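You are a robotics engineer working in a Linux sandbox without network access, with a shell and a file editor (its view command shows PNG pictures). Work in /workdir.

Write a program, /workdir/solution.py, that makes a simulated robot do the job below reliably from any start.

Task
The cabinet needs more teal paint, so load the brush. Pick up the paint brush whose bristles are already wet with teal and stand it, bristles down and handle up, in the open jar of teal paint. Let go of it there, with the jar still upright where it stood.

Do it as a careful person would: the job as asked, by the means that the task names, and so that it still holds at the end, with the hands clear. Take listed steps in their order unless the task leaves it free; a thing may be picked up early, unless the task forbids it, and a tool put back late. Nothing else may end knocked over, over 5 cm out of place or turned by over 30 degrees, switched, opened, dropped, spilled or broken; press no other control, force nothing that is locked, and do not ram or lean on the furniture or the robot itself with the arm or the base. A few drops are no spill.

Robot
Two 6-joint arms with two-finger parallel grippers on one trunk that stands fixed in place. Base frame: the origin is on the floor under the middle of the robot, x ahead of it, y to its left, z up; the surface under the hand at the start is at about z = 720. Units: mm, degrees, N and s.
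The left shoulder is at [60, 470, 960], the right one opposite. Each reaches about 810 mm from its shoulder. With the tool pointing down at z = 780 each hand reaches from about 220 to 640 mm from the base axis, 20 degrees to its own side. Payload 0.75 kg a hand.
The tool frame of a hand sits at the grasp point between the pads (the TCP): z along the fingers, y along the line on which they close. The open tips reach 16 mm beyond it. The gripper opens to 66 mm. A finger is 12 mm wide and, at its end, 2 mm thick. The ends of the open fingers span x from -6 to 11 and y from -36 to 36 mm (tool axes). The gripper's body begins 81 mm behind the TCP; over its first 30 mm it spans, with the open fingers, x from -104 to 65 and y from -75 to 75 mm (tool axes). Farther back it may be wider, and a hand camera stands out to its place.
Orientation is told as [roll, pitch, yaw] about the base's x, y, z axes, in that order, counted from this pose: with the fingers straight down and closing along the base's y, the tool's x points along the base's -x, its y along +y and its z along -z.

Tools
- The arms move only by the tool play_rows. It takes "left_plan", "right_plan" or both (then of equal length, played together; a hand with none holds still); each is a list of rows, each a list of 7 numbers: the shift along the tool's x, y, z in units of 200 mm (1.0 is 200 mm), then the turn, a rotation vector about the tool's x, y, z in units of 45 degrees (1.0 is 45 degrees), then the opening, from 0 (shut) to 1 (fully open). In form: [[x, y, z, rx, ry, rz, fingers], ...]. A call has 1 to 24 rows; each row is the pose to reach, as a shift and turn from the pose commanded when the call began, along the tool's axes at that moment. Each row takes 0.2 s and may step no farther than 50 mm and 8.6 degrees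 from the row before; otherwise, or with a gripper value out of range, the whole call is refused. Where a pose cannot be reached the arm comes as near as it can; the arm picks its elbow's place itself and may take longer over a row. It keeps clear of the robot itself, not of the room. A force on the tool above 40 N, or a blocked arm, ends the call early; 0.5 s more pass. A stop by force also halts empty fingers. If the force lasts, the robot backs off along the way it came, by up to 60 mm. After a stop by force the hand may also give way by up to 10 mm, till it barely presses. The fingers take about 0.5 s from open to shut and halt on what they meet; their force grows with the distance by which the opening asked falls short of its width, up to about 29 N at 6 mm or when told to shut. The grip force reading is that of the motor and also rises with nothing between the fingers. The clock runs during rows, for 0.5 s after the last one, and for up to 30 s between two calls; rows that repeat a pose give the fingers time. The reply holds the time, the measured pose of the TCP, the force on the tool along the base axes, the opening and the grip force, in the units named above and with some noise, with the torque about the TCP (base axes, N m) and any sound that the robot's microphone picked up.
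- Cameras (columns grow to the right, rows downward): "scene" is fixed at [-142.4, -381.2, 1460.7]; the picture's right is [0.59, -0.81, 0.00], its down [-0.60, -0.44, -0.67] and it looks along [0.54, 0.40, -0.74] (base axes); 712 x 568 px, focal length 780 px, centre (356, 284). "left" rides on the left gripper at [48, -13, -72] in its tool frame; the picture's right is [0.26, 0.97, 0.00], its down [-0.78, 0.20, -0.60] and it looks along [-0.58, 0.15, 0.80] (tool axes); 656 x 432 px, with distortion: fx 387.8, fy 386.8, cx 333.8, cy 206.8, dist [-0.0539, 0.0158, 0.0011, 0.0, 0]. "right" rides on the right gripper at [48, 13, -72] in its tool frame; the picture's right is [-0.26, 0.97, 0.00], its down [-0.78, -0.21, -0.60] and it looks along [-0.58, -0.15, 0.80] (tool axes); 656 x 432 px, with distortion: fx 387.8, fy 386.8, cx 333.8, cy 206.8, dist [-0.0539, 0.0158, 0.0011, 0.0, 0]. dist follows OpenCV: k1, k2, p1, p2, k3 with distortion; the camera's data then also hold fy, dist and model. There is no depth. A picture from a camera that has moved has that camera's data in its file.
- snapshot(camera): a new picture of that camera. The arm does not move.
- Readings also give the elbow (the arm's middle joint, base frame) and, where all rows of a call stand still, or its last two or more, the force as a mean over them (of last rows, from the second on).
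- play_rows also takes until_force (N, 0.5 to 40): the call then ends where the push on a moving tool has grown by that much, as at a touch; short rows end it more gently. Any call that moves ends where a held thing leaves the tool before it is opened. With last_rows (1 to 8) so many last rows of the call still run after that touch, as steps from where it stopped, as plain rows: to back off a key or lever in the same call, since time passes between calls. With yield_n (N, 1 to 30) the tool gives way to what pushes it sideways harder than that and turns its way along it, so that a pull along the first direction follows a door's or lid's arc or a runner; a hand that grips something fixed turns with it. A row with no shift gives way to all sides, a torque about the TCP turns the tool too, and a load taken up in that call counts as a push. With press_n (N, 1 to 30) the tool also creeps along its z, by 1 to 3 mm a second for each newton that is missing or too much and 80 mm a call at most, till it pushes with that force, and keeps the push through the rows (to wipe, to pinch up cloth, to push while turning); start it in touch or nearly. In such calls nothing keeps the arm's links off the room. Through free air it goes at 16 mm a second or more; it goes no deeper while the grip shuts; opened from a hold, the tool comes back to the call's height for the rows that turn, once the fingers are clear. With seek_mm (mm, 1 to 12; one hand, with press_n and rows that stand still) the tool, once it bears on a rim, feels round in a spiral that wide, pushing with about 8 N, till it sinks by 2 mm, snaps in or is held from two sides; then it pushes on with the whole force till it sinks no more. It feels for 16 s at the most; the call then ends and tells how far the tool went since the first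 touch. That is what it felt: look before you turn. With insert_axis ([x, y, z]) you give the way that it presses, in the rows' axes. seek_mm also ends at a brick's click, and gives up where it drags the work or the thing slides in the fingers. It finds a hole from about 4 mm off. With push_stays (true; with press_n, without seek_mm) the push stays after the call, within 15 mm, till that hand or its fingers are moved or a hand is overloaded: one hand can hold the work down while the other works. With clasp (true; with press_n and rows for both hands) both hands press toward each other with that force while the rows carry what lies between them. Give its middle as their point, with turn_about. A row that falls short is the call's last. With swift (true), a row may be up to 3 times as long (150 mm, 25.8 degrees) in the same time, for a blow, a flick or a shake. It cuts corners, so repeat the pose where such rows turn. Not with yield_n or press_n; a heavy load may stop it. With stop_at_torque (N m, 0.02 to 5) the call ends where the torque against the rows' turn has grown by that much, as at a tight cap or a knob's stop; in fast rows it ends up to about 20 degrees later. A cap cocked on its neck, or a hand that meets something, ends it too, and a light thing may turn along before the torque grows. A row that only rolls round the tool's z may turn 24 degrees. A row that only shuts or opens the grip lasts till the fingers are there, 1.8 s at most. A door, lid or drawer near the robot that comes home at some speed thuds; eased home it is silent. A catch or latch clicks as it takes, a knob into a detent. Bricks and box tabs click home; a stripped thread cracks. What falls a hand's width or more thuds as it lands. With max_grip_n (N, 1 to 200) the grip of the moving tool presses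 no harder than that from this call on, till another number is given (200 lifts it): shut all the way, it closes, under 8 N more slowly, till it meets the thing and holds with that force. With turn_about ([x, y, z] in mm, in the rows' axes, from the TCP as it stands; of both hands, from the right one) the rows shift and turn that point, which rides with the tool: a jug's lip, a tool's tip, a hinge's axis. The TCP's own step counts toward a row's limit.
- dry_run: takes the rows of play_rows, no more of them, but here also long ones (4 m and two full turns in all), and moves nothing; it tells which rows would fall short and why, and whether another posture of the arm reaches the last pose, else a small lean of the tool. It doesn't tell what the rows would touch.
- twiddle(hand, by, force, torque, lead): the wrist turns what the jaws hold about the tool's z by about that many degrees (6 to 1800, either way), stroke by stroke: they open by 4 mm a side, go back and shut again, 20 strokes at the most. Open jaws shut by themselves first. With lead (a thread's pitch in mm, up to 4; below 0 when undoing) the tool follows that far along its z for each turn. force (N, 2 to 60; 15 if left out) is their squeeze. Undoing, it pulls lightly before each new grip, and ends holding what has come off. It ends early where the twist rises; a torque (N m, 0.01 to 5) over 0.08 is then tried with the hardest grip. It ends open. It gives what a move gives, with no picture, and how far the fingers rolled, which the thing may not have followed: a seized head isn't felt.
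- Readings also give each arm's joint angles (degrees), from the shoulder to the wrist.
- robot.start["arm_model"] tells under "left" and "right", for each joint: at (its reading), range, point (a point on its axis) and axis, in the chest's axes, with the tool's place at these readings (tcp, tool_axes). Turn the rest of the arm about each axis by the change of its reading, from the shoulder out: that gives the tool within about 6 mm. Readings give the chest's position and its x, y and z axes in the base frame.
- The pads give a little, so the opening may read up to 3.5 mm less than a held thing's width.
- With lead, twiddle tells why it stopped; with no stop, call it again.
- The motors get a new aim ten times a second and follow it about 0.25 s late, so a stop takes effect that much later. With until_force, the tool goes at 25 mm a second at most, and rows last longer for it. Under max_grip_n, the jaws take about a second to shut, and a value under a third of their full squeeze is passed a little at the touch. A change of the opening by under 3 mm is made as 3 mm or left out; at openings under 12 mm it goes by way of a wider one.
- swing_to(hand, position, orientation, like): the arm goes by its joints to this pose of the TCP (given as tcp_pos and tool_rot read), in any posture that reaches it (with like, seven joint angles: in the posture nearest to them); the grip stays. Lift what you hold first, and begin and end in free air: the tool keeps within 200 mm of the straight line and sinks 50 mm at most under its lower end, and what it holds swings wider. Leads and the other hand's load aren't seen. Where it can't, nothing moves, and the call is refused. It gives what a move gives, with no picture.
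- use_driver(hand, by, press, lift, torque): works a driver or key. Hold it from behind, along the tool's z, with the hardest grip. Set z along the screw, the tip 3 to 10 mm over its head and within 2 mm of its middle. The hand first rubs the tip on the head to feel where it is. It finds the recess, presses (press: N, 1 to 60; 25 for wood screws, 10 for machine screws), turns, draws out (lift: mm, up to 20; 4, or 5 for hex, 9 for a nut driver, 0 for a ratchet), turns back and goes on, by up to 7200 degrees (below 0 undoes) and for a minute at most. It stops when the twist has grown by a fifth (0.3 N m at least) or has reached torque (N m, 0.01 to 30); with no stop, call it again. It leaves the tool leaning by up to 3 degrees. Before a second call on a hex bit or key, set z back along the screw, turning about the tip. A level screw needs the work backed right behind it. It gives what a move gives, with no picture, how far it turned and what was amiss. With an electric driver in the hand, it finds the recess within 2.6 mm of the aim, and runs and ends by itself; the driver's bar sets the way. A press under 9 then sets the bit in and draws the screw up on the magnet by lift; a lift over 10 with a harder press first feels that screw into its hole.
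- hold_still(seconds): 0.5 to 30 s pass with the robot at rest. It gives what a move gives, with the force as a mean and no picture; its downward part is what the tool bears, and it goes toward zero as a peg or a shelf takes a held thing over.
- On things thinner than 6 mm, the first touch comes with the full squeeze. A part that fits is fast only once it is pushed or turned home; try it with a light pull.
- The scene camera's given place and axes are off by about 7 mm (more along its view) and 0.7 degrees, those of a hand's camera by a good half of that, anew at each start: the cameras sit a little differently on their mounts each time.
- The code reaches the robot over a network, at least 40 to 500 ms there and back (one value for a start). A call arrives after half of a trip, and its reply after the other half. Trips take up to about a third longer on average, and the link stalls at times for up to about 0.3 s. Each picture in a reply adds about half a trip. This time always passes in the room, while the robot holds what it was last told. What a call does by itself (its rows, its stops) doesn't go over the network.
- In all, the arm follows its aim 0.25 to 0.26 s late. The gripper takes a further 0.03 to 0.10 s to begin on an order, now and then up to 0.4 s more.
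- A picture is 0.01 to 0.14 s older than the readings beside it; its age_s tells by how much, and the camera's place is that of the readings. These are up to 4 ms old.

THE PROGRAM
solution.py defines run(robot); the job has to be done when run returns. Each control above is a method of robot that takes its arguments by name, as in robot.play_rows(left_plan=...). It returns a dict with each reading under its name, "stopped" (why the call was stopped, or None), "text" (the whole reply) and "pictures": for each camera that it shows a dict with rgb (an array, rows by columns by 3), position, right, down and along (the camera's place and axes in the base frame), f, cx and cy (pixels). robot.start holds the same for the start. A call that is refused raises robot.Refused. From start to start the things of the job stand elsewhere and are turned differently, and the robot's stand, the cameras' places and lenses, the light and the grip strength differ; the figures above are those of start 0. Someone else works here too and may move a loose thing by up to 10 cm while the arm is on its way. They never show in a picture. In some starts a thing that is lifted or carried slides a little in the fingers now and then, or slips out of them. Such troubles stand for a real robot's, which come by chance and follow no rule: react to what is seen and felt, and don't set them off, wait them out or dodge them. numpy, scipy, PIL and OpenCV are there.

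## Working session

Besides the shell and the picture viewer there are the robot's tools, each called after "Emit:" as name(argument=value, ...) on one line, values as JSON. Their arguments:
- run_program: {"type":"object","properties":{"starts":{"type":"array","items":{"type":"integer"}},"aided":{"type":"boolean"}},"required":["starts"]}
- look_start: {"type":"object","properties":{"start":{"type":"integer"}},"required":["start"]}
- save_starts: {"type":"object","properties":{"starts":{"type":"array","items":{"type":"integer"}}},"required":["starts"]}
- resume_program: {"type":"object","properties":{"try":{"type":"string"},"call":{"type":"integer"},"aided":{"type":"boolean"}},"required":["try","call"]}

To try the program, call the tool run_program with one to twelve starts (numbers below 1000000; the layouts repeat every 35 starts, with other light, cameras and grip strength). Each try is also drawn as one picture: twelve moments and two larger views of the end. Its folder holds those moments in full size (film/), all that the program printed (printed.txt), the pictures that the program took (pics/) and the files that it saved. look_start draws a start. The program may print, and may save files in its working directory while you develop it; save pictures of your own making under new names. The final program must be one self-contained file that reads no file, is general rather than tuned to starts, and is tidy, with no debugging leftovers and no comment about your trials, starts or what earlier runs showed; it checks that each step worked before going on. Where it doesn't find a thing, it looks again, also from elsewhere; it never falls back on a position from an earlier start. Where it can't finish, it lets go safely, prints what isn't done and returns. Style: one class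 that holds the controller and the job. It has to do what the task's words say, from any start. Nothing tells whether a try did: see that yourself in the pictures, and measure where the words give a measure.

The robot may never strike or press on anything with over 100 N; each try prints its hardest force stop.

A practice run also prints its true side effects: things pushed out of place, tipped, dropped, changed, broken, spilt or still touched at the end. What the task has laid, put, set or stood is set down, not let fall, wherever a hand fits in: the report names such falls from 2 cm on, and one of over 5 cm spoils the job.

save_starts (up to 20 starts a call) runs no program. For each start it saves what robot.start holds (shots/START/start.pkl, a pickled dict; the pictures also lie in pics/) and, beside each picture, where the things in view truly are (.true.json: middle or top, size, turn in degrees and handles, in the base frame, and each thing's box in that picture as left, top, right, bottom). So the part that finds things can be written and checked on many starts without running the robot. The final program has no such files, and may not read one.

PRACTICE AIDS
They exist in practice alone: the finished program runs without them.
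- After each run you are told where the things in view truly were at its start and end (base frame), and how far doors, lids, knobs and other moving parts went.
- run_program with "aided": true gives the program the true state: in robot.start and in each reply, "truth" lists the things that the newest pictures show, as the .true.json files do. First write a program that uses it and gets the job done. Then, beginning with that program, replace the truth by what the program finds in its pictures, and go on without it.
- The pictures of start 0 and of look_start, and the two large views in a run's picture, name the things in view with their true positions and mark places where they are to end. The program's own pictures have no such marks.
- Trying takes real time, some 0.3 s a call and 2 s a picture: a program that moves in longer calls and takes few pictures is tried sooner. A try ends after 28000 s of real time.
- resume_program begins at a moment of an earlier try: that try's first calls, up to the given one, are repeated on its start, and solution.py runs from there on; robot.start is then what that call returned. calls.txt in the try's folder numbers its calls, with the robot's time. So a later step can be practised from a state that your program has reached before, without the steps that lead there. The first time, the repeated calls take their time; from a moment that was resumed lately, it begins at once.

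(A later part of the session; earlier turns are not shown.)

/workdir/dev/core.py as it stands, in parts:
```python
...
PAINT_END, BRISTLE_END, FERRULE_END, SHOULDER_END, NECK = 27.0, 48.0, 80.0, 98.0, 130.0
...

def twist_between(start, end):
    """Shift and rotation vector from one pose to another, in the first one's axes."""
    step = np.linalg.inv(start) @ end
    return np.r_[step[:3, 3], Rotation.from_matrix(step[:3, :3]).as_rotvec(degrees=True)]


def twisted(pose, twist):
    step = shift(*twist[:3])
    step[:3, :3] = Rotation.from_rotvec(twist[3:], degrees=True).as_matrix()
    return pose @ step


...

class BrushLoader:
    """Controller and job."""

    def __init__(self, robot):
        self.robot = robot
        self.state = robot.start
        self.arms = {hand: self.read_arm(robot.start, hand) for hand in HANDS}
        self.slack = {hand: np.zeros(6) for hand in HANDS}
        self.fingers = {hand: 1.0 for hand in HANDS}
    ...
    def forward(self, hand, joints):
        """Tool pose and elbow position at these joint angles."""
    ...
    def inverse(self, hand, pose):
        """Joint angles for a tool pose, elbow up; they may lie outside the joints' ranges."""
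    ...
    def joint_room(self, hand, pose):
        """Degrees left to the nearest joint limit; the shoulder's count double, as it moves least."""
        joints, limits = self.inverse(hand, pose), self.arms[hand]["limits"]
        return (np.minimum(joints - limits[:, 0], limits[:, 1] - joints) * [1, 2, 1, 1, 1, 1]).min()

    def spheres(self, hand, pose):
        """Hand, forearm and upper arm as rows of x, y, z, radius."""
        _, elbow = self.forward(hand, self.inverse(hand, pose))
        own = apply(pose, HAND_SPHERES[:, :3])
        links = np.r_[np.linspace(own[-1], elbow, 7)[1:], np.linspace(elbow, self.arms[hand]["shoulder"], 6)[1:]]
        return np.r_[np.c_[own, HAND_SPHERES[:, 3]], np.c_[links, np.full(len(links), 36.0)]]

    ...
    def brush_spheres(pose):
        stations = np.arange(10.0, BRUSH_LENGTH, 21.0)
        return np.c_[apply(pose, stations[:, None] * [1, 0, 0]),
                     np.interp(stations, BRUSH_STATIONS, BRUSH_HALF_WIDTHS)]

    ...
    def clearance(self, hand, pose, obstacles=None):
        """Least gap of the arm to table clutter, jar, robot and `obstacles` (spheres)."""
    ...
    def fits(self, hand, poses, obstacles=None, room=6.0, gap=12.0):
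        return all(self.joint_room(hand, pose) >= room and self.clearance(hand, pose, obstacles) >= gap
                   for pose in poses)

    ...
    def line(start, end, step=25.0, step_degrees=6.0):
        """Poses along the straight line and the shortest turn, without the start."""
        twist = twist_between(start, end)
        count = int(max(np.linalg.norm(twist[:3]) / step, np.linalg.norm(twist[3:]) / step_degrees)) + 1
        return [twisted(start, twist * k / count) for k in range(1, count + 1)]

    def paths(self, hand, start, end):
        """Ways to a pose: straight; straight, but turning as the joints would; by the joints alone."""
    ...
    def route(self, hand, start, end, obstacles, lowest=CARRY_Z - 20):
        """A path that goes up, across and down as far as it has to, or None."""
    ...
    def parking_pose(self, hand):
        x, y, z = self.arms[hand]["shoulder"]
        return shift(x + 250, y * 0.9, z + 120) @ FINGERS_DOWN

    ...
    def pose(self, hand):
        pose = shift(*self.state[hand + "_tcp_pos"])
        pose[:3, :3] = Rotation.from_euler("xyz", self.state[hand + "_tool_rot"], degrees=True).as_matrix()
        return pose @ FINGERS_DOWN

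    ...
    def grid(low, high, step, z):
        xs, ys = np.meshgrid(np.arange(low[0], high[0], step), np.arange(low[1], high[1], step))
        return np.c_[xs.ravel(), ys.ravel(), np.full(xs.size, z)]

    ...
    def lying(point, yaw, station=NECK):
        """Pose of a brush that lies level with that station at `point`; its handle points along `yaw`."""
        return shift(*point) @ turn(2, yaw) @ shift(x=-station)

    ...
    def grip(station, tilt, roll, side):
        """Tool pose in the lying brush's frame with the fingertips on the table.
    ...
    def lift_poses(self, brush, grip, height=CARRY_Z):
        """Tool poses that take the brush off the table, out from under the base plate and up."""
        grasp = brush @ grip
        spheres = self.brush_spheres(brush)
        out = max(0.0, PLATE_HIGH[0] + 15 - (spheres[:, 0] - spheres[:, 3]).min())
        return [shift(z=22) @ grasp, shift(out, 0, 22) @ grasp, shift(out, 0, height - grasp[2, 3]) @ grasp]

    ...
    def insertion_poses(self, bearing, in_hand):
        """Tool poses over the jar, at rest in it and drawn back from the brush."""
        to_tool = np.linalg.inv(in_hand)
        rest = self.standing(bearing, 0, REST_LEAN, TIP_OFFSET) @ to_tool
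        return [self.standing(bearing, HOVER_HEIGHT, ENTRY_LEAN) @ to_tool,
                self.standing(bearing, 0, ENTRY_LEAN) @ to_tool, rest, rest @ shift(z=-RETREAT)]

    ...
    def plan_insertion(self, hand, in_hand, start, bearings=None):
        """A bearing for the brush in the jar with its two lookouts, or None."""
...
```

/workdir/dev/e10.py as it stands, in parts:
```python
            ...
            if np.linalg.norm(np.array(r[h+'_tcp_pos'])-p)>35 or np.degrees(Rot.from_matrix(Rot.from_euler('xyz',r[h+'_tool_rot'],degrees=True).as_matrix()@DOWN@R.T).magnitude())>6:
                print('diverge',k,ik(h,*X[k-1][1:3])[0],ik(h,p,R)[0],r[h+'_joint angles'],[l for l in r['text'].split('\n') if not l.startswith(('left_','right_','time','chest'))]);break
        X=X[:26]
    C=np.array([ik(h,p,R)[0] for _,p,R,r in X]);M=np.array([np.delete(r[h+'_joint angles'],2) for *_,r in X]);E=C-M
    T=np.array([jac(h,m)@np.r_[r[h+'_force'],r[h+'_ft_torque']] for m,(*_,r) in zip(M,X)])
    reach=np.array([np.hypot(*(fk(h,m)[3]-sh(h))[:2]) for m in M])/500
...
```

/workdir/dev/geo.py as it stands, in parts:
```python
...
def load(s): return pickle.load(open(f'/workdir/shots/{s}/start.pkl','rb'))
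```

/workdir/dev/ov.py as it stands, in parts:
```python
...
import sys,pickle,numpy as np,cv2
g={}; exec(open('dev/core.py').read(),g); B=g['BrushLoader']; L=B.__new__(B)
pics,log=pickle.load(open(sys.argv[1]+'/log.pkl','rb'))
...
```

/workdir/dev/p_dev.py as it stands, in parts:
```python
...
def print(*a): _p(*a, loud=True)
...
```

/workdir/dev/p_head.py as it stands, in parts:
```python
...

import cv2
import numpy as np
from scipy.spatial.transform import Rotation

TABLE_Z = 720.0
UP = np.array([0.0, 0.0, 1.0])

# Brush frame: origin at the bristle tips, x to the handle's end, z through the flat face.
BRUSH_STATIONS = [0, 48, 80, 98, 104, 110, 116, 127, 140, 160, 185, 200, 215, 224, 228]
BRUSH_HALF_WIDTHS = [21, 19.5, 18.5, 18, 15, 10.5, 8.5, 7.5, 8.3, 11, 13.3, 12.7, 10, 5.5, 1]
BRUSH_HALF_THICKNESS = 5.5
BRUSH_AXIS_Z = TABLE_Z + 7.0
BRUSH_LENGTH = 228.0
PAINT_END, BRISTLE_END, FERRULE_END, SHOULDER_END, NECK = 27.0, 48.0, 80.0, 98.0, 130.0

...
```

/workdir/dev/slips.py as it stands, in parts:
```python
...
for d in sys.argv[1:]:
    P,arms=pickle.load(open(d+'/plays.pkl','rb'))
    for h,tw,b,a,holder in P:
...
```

View /workdir/dev/o.png

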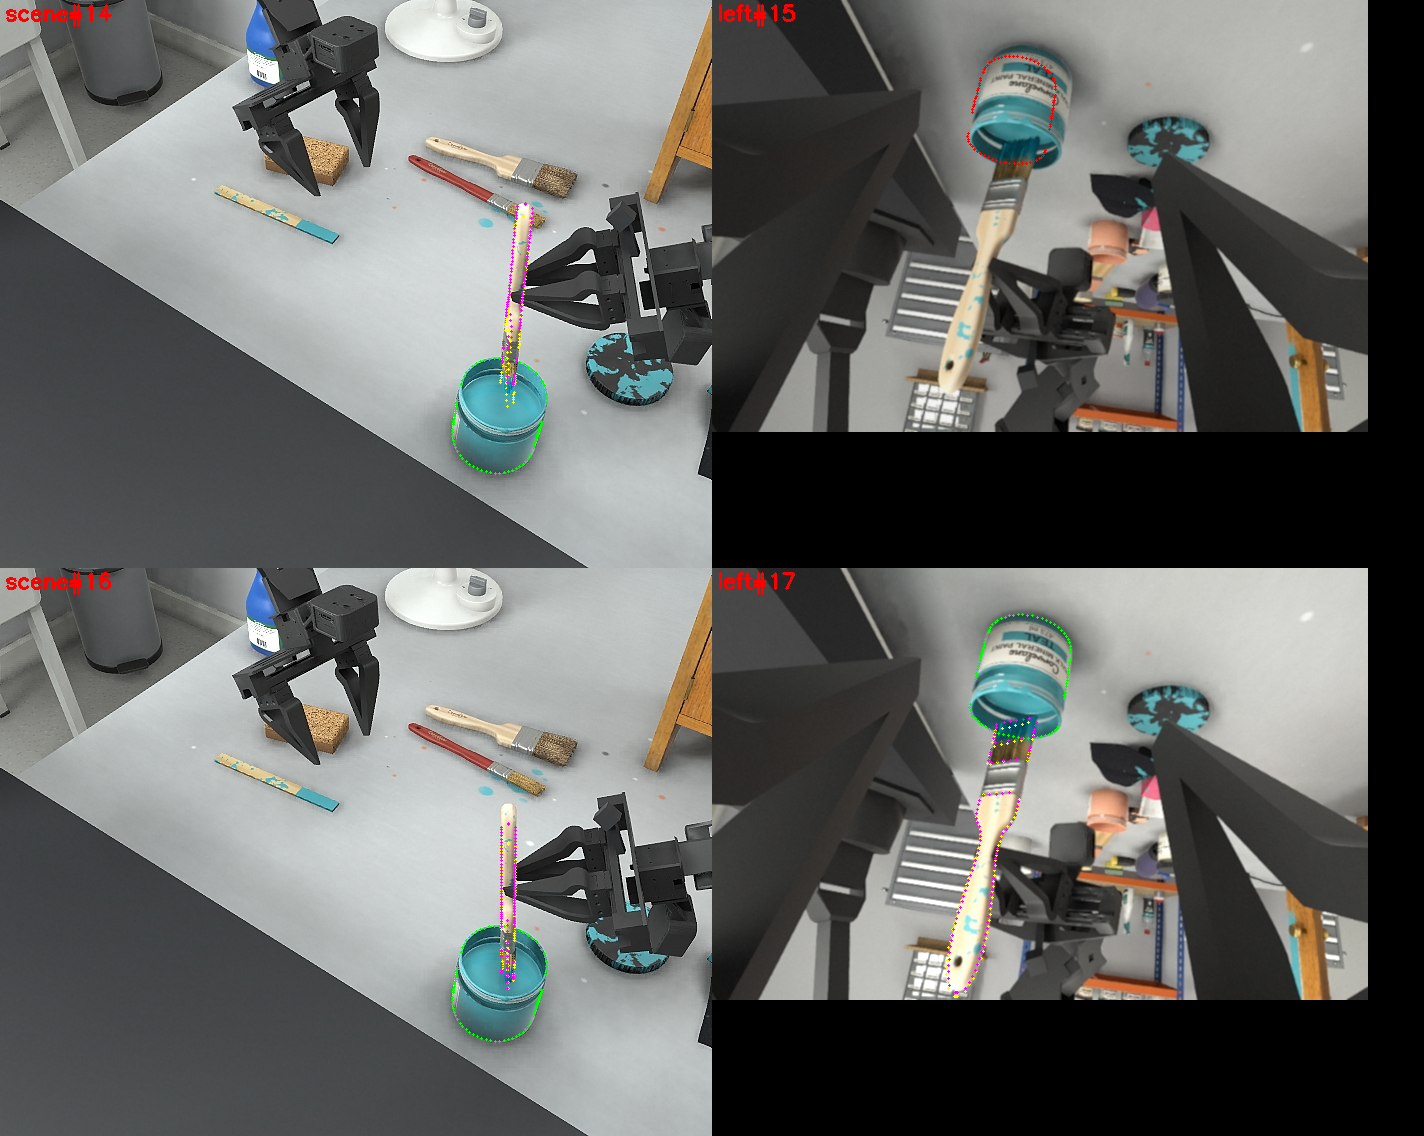

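```bash
cd /workdir; cat > dev/reg.py <<'E'
import pickle,sys,numpy as np
np.set_printoptions(precision=2,suppress=True,linewidth=200)
g={}; exec(open('dev/core.py').read(),g); B=g['BrushLoader']; twisted=g['twisted']; tb=g['twist_between']
def torques(L,h,st):
    L.state=st; pose=L.pose(h); q=L.inverse(h,pose); w=np.r_[np.array(st[h+'_force'])/1000, st[h+'_ft_torque']]
    out=[]
    for e in np.eye(6):
        t=tb(pose,L.forward(h,q+0.01*e)[0])/np.radians(0.01)
        out.append(w@np.r_[pose[:3,:3]@t[:3], pose[:3,:3]@np.radians(t[3:])])
    return q,np.array(out)
rows=[]
for d in sys.argv[1:]:
    P,arms=pickle.load(open(d+'/plays.pkl','rb')); L=B.__new__(B); L.arms=arms
    cmd={}; seg={}
    for h,tw,b,a,holder in P:
        if h not in cmd: L.state=b; cmd[h]=L.pose(h); seg[h]=0
        cmd[h]=twisted(cmd[h],tw[-1])
        if a['stopped']: L.state=a; cmd[h]=L.pose(h); seg[h]+=1; continue
        q,tau=torques(L,h,a); dq=L.inverse(h,cmd[h])-q
        rows.append((d,h,seg[h],a['time'],q,tau,dq,holder==h))
import matplotlib; matplotlib.use('Agg'); import matplotlib.pyplot as plt
f,ax=plt.subplots(2,3,figsize=(15,9)); keys=sorted({r[:3] for r in rows})
for j in range(6):
    for k in keys:
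        R=[r for r in rows if r[:3]==k]; ax.flat[j].plot([r[5][j] for r in R],[r[6][j] for r in R],'.',label=str(k)[-22:])
    ax.flat[j].set_title(f'joint {j}'); ax.flat[j].grid()
ax.flat[0].legend(fontsize=7); plt.tight_layout(); plt.savefig('dev/o.png',dpi=90)
E
python3 dev/reg.py runs/009_start*
```

```text
Traceback (most recent call last):
  File "/workdir/dev/reg.py", line 21, in <module>
    import matplotlib; matplotlib.use('Agg'); import matplotlib.pyplot as plt
    ^^^^^^^^^^^^^^^^^
ModuleNotFoundError: No module named 'matplotlib'
```

```bash
cd /workdir; python3 - <<'E'
s=open('dev/reg.py').read(); s=s[:s.index('import matplotlib')]
s+='''import cv2
keys=sorted({r[:3] for r in rows}); im=np.full((900,1500,3),255,np.uint8); rs=np.random.RandomState(1); cols={k:tuple(map(int,rs.randint(0,220,3))) for k in keys}
for j in range(6):
    x=np.array([r[5][j] for r in rows]); y=np.array([r[6][j] for r in rows]); X,Y=np.abs(x).max()*1.05,np.abs(y).max()*1.05
    ox,oy=250+500*(j%3),225+450*(j//3)
    cv2.line(im,(ox-240,oy),(ox+240,oy),(0,0,0)); cv2.line(im,(ox,oy-215),(ox,oy+215),(0,0,0)); cv2.putText(im,f'j{j} tau+-{X:.2f} dq+-{Y:.2f}',(ox-240,oy-200),0,0.55,(0,0,0))
    for r,a,b in zip(rows,x,y): cv2.circle(im,(int(ox+a/X*240),int(oy-b/Y*215)),2,cols[r[:3]],-1)
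cv2.imwrite('dev/o.png',im)
for k in keys:
    R=[r for r in rows if r[:3]==k]
    if len(R)<10: continue
    T=np.array([r[5] for r in R]); D=np.array([r[6] for r in R]); fits=[np.polyfit(T[:,j],D[:,j],1) for j in range(6)]
    print(k,len(R),'slope',np.array([f[0] for f in fits]),'off',np.array([f[1] for f in fits]),'res',np.array([np.std(D[:,j]-np.polyval(fits[j],T[:,j])) for j in range(6)]))
'''
open('dev/reg.py','w').write(s)
E
python3 dev/reg.py runs/009_start*
```

```text
('runs/009_start0', 'left', 0) 10 slope [ 0.12 -0.37 -0.13 -0.05 -0.11 -2.49] off [ 0.56 -0.47 -0.5  -0.55 -0.05  0.63] res [0.49 0.19 0.25 0.38 0.37 0.56]
('runs/009_start0', 'right', 1) 32 slope [-0.1  -0.41 -0.11  0.19 -0.05 -2.68] off [-0.08  0.1  -0.07 -0.34 -0.42  0.24] res [0.31 0.64 0.29 0.41 0.51 0.35]
('runs/009_start6', 'left', 0) 11 slope [-0.44 -0.37 -0.17 -0.09 -0.27  0.53] off [-0.02  0.27  0.16 -0.59 -0.25  0.59] res [0.2  0.2  0.31 0.58 0.31 0.67]
('runs/009_start6', 'left', 2) 74 slope [-0.02 -0.34 -0.15 -0.21 -0.06 -0.47] off [ 0.02 -0.31 -0.1   0.47  0.3  -0.12] res [0.19 0.47 0.21 0.5  0.41 0.39]
('runs/009_start6', 'right', 0) 28 slope [ 0.62 -0.11 -0.19 -0.29  0.1  -1.87] off [ 0.42  0.46 -0.12 -0.53 -0.32  0.65] res [0.52 0.6  0.15 0.4  0.5  0.54]
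('runs/009_start7', 'left', 0) 119 slope [-0.11 -0.27 -0.15 -0.63  0.03 -1.92] off [ 0.11 -0.57  0.17  0.36 -0.3   0.05] res [0.36 0.8  0.39 0.5  0.37 0.4 ]
('runs/009_start7', 'right', 0) 30 slope [ 0.05 -0.09 -0.14 -0.31  0.06 -2.97] off [ 0.17  0.58  0.02 -0.31 -0.    0.26] res [0.17 0.57 0.53 0.33 0.45 0.4 ]
```

View /workdir/dev/o.png

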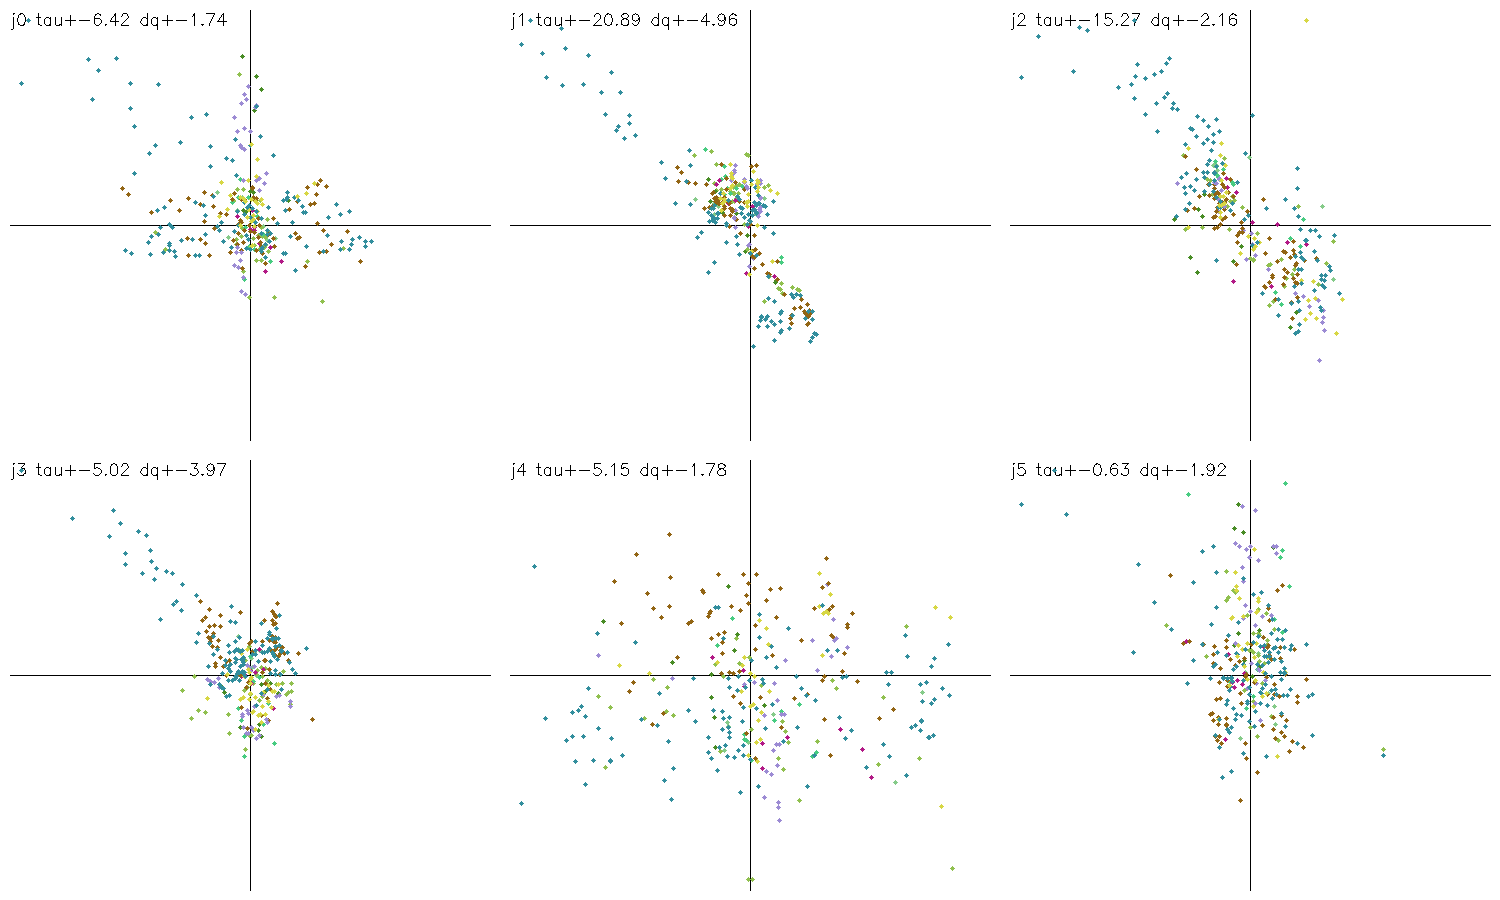

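```bash
cd /workdir; cat > dev/reg2.py <<'E'
import pickle,sys,numpy as np,cv2
from scipy.optimize import least_squares
np.set_printoptions(precision=2,suppress=True,linewidth=200)
g={}; exec(open('dev/core.py').read(),g); B=g['BrushLoader']; twisted=g['twisted']; tb=g['twist_between']
def jac(L,h,pose,q):
    J=[]
    for e in np.eye(6):
        t=tb(pose,L.forward(h,q+0.01*e)[0])/np.radians(0.01)
        J.append(np.r_[pose[:3,:3]@t[:3]/1000, pose[:3,:3]@np.radians(t[3:])])
    return np.array(J)
segs={}
for d in sys.argv[1:]:
    P,arms=pickle.load(open(d+'/plays.pkl','rb')); L=B.__new__(B); L.arms=arms
    rel={}; seg={}; base={}
    for h,tw,b,a,holder in P:
        if h not in rel: L.state=b; base[h]=L.pose(h); rel[h]=np.eye(4); seg[h]=0
        rel[h]=twisted(rel[h],tw[-1]); L.state=a
        if a['stopped']: base[h]=L.pose(h); rel[h]=np.eye(4); seg[h]+=1; continue
        pose=L.pose(h); q=L.inverse(h,pose); J=jac(L,h,pose,q)
        segs.setdefault((d,h,seg[h]),(L,base[h],[]))[2].append((rel[h],q,J[:,:3]@a[h+'_force'],J[:,3:]@a[h+'_ft_torque'],np.delete(a[h+'_joint angles'],2)))
pts=[]
for k,(L,base,R) in segs.items():
    if len(R)<10: continue
    h=k[1]; TF=np.array([r[2] for r in R]); TT=np.array([r[3] for r in R]); Q=np.array([r[1] for r in R])
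    def lead(x): return np.array([L.inverse(h,twisted(base,x)@r[0]) for r in R])-Q
    def res(x,show=False):
        D=lead(x); out=[]
        for j in range(6):
            A=np.c_[TF[:,j],TT[:,j],np.ones(len(R))]; c=np.linalg.lstsq(A,D[:,j],rcond=None)[0]; out.append(D[:,j]-A@c)
            if show: print('   j',j,'coef',c,'res %.2f'%out[-1].std(),'lead range',np.percentile(D[:,j],[5,50,95]))
        return np.r_[np.concatenate(out),x*0.03]
    x=least_squares(res,np.zeros(6)).x; print(k,len(R),'offset',x,'q-read',(Q-np.array([r[4] for r in R])).std(0)); res(x,True)
    pts.append((TF,lead(x)))
im=np.full((900,1500,3),255,np.uint8); rs=np.random.RandomState(1)
for TF,D in pts:
  col=tuple(map(int,rs.randint(0,220,3)))
  for j in range(6):
    X=[6,15,12,5,5,1][j]; Y=[2,4,2,2,2,2][j]; ox,oy=250+500*(j%3),225+450*(j//3)
    cv2.line(im,(ox-240,oy),(ox+240,oy),(0,0,0)); cv2.line(im,(ox,oy-215),(ox,oy+215),(0,0,0)); cv2.putText(im,f'j{j} tau+-{X} dq+-{Y}',(ox-240,oy-200),0,0.55,(0,0,0))
    for a,b in zip(TF[:,j],D[:,j]): cv2.circle(im,(int(ox+a/X*240),int(oy-b/Y*215)),2,col,-1)
cv2.imwrite('dev/o.png',im)
E
python3 dev/reg2.py runs/009_start*
```

```text
('runs/009_start0', 'left', 0) 10 offset [ -0.2   -0.33 -10.31   0.97  -0.22   0.12] q-read [0.02 0.04 0.06 0.05 0.06 0.06]
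   j 0 coef [-0.01 -0.83  0.11] res 0.13 lead range [-0.13  0.06  0.31]
   j 1 coef [-0.2  -0.06 -0.79] res 0.16 lead range [-1.42 -0.4  -0.01]
   j 2 coef [-0.12  0.13 -0.99] res 0.23 lead range [-1.47 -0.78 -0.24]
   j 3 coef [ 0.37 -0.92 -0.07] res 0.09 lead range [-0.46 -0.01  0.28]
   j 4 coef [-0.03 -0.66  0.42] res 0.18 lead range [-0.02  0.34  0.81]
   j 5 coef [-1.29e+10 -2.69e+00  6.97e-02] res 0.15 lead range [-0.15  0.15  0.34]
('runs/009_start0', 'right', 1) 32 offset [ 4.78 -1.53 -6.82  0.56  0.87  0.18] q-read [0.03 0.03 0.06 0.05 0.07 0.05]
   j 0 coef [-0.04 -0.06 -0.03] res 0.19 lead range [-0.28 -0.08  0.3 ]
   j 1 coef [-0.58 -3.03 -0.26] res 0.57 lead range [-2.13  0.35  1.36]
   j 2 coef [-0.12  0.29 -0.4 ] res 0.21 lead range [-0.98 -0.45  0.2 ]
   j 3 coef [-0.02 -1.83  0.05] res 0.29 lead range [-0.45  0.13  0.58]
   j 4 coef [-0.04 -0.43 -0.2 ] res 0.43 lead range [-1.12 -0.05  0.44]
   j 5 coef [-3.86e+08 -2.82e+00 -2.13e-02] res 0.28 lead range [-0.83 -0.06  0.44]
('runs/009_start6', 'right', 0) 28 offset [ 0.45 -0.88 -7.58 -0.9   0.24 -0.18] q-read [0.07 0.03 0.04 0.05 0.05 0.06]
   j 0 coef [-0.7  -0.24 -0.14] res 0.18 lead range [-0.53 -0.06  0.23]
   j 1 coef [-0.03 -0.3   0.04] res 0.36 lead range [-0.59  0.08  0.56]
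   j 2 coef [-0.16  0.45 -0.52] res 0.12 lead range [-1.51 -0.51  0.12]
   j 3 coef [ 0.25 -0.49 -0.01] res 0.11 lead range [-0.26 -0.07  0.35]
   j 4 coef [ 0.07 -0.93  0.28] res 0.14 lead range [-0.22  0.29  0.77]
   j 5 coef [-6.68e+08 -2.52e+00 -2.31e-02] res 0.29 lead range [-0.58 -0.06  0.38]
('runs/009_start6', 'left', 0) 11 offset [-5.51 -6.44  4.98 -0.12  0.38 -0.28] q-read [0.04 0.04 0.03 0.08 0.04 0.11]
   j 0 coef [-0.05 -0.2   0.08] res 0.14 lead range [-0.13  0.05  0.3 ]
   j 1 coef [-0.3  -0.16  2.06] res 0.13 lead range [1.13 2.59 3.06]
   j 2 coef [-0.12  0.41 -1.44] res 0.16 lead range [-1.94 -1.21 -0.87]
   j 3 coef [ 1.6  -0.81  0.15] res 0.15 lead range [-0.44  0.28  0.79]
   j 4 coef [-0.03 -0.41 -0.27] res 0.17 lead range [-0.6  -0.38  0.01]
   j 5 coef [-3.75e+10  1.41e+00  2.71e-01] res 0.30 lead range [-0.3   0.25  0.91]
('runs/009_start6', 'left', 2) 74 offset [-1.15 -0.95 -5.65  0.42 -0.62 -0.28] q-read [0.03 0.04 0.06 0.09 0.05 0.08]
   j 0 coef [-0.02  0.36 -0.12] res 0.14 lead range [-0.4  -0.14  0.14]
   j 1 coef [-0.32  0.1  -1.01] res 0.44 lead range [-2.75 -0.31  0.49]
   j 2 coef [-0.14  0.5  -0.43] res 0.21 lead range [-1.02 -0.31  0.19]
   j 3 coef [-0.19 -2.01  0.28] res 0.30 lead range [-0.32  0.31  0.85]
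   j 4 coef [-0.04 -0.7   0.08] res 0.22 lead range [-0.46  0.17  0.65]
   j 5 coef [-9.77e+09 -6.36e-01  2.10e-01] res 0.34 lead range [-0.33  0.18  0.69]
('runs/009_start7', 'right', 0) 30 offset [ 0.12 -0.12 -7.65 -0.46 -0.7  -0.06] q-read [0.04 0.05 0.05 0.08 0.05 0.09]
   j 0 coef [-0.02 -0.35  0.08] res 0.17 lead range [-0.21  0.09  0.33]
   j 1 coef [-0.1  -0.67  0.04] res 0.51 lead range [-1.02  0.17  0.61]
   j 2 coef [-0.2  -0.22 -0.61] res 0.22 lead range [-1.71 -0.58  0.13]
   j 3 coef [ 0.08 -2.21 -0.27] res 0.20 lead range [-0.64 -0.25  0.24]
   j 4 coef [ 0.06 -0.72  0.46] res 0.22 lead range [-0.15  0.41  1.12]
   j 5 coef [4.40e+09 2.32e-01 2.27e-01] res 0.27 lead range [-0.19  0.21  0.72]
('runs/009_start7', 'left', 0) 119 offset [ 0.08  0.08 -8.69  0.02 -1.47 -0.02] q-read [0.03 0.05 0.07 0.07 0.07 0.08]
   j 0 coef [-0.08  0.09  0.2 ] res 0.31 lead range [-0.2   0.17  1.  ]
   j 1 coef [-0.27 -0.73 -1.13] res 0.77 lead range [-2.99 -0.38  2.98]
   j 2 coef [-0.16 -0.23 -0.06] res 0.40 lead range [-1.09  0.15  1.44]
   j 3 coef [-0.51 -2.24 -1.07] res 0.42 lead range [-1.63 -1.06  1.02]
   j 4 coef [ 0.01 -0.67  0.16] res 0.28 lead range [-0.39  0.06  0.68]
   j 5 coef [ 3.71e+09 -1.89e+00  3.46e-01] res 0.40 lead range [-0.37  0.31  1.2 ]
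```

View /workdir/dev/o.png

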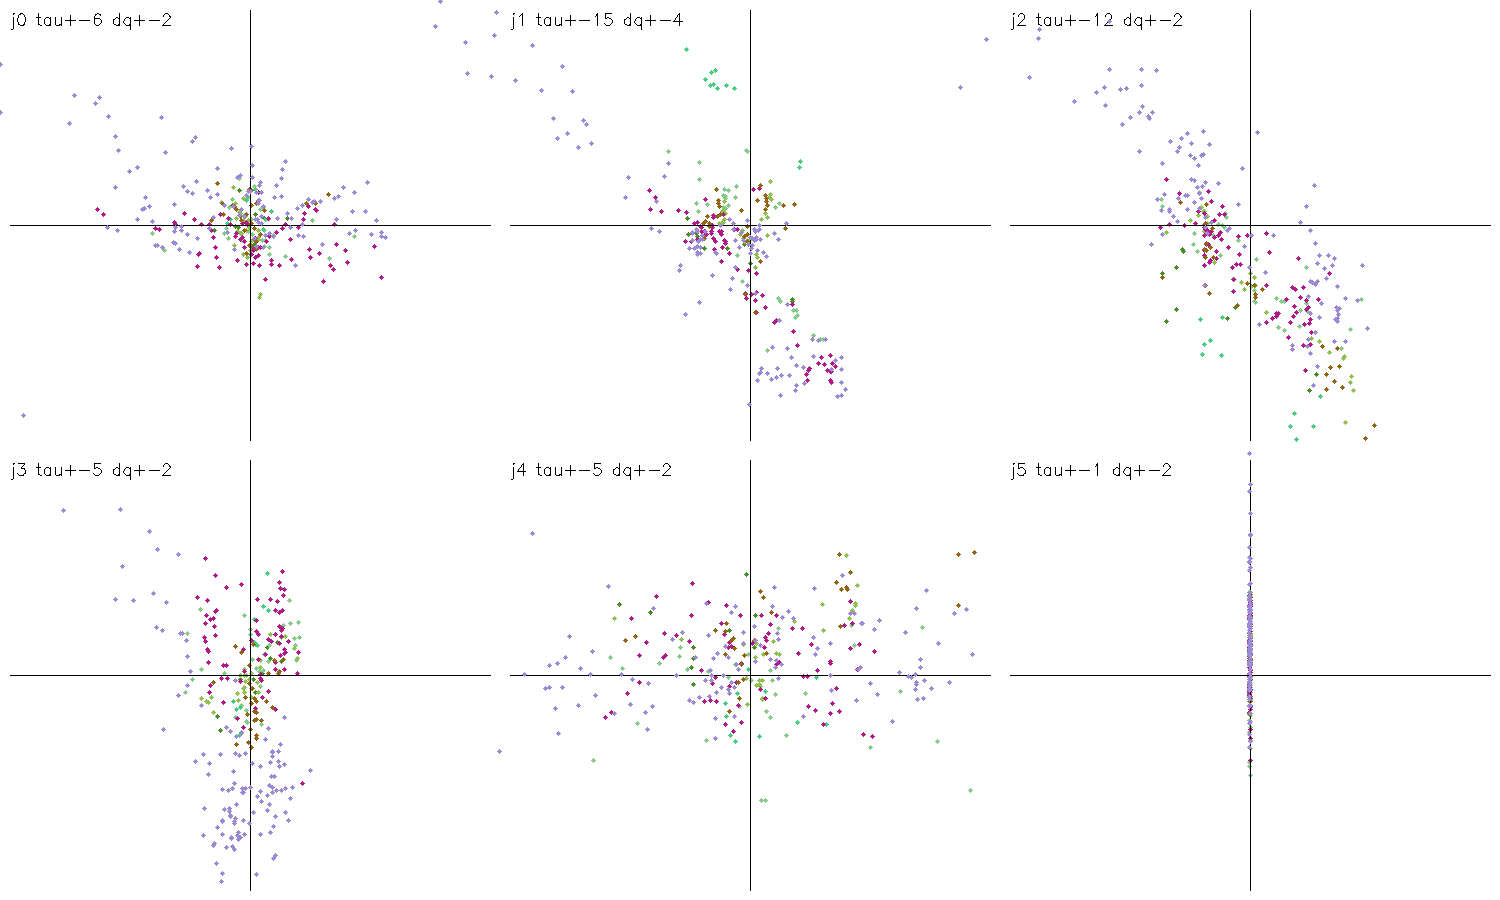

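```bash
cd /workdir; cat dev/t_plan.py; cat dev/tr.py; nproc; cat > dev/t4.py <<'E'
import pickle,numpy as np,types
np.set_printoptions(precision=1,suppress=True,linewidth=200)
exec(open('dev/core.py').read())
BrushLoader.note=lambda *a:None
st=pickle.load(open('shots/4/start.pkl','rb')); L=BrushLoader(types.SimpleNamespace(start=st))
L.jar=np.array([395,-111,720.]); L.brush=L.lying([365,182,727],120); grip=L.grip(NECK,15,0,0); ih=np.linalg.inv(grip)
b,pair=L.plan_insertion('left',ih,L.lift_poses(L.brush,grip)[-1]); print(b)
hp=L.insertion_poses(b,ih)[0]; obs=np.r_[L.spheres('left',hp),L.brush_spheres(hp@ih)]
park=L.parking_pose('right'); print(L.inverse('right',park), L.arms['right']['limits'].T)
for p in pair:
    print(p[:3,3],L.inverse('right',p),L.joint_room('right',p),L.clearance('right',p,obs), bool(L.route('right',park,p,obs)))
    for path in L.paths('right',park,p):
        J=np.array([L.inverse('right',q) for q in path]); print('   ',np.abs(np.diff(J,axis=0)).max(),min(L.joint_room('right',q) for q in path),min(L.clearance('right',q,obs) for q in path),min(q[2,3] for q in path))
E
python3 dev/t4.py
```

```text
import sys,time,pickle
sys.path.insert(0,'/workdir/dev')
from tr import truth
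exec(open('/workdir/solution.py').read())
class R: pass
def mk(s):
    r=R();r.start=pickle.load(open(f'/workdir/shots/{s}/start.pkl','rb'));T=truth(s)
    b=T['wet paint brush'];j=T['teal paint jar']
    v=BrushLoader(r);v.note=lambda *a:None;v.jar=np.array([*j['centre'][:2],720.]);v.brush=v.lying(b['centre'],b['yaw']+180,114)
    return v
if __name__=='__main__':
  for s in (map(int,sys.argv[1:]) if sys.argv[1:] else range(35)):
    v=mk(s);t=time.time();p=v.plan_grasp(v.brush)
    if not p: print(s,'NONE');continue
    h,g,o=p[:3];ih=np.linalg.inv(g);lift=v.lift_poses(v.brush,g);be,pair=v.plan_insertion(h,ih,lift[-1])
    print(s,h[0],'tilt',round(np.degrees(np.arcsin(-g[0,2]))),'roll',round(np.degrees(np.arcsin(g[2,1]))),'side',int(g[1,1]<0),v.inverse(h,v.brush@g).round().astype(int),round(v.clearance(h,v.brush@g)),'be',be,v.inverse(h,v.insertion_poses(be,ih)[0]).round().astype(int),[round(heading(np.cross(x[:3,1],UP))) for x in pair],f'{time.time()-t:.1f}s')
import json,pickle
def truth(s):
    T={}
    for c in ['scene','left','right']:
        for t in json.load(open(f'shots/{s}/pics/000_{c}.true.json'))['things']:
            T.setdefault(t['name'],dict(t,cams=[]))['cams'].append(c)
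    return T
if __name__=='__main__':
    names={}
    for s in range(35):
        T=truth(s); d=pickle.load(open(f'shots/{s}/start.pkl','rb'))
        b=T.get('wet paint brush');j=T.get('teal paint jar')
        f=lambda t: None if t is None else (t['centre'],t['size'],t['yaw'],t['tilt'],''.join(c[0] for c in t['cams']))
        print(s,f(b),f(j),d['chest position'][2])
        for n in T: names[n]=names.get(n,0)+1
    print(names)
    for s in range(35):
        d=pickle.load(open(f'shots/{s}/start.pkl','rb'))
        print(s,d['left_tcp_pos'],d['left_tool_rot'],d['right_tcp_pos'],d['right_tool_rot'],d['pictures']['scene']['position'],d['pictures']['scene']['f'],d['arm_model']['left']['point'][1])
2
330
[ 10.6 -19.7 106.4  -0.   93.3  10.6] [[-175. -104.    2. -175.    8. -175.]
 [ 175.   70.  178.  175.  126.  175.]]
[ 540.6 -233.1  933. ] [  16.7   60.1   21.4   29.1  114.4 -114.8] 11.590221488047575 36.245731466599295 False
    17.256079753471738 11.590221488047575 36.245731466599295 933.0125738505456
    13.970680944383364 11.590221488047476 36.24573146659918 933.0125738505457
    4.8239831240796605 11.590221488047561 36.24573146659941 933.0125738505456
[ 352.3 -352.9  955.5] [  2.7  -9.5 127.5  36.7  60.  -95.6] 50.52524509553572 97.0 True
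    8.271459689729156 36.180066657182365 97.0 955.4889694555003
    5.109890112732857 33.94057727841424 97.0 955.4889694555003
    4.829599359050448 34.22181297682371 97.0 955.4889694555002
```

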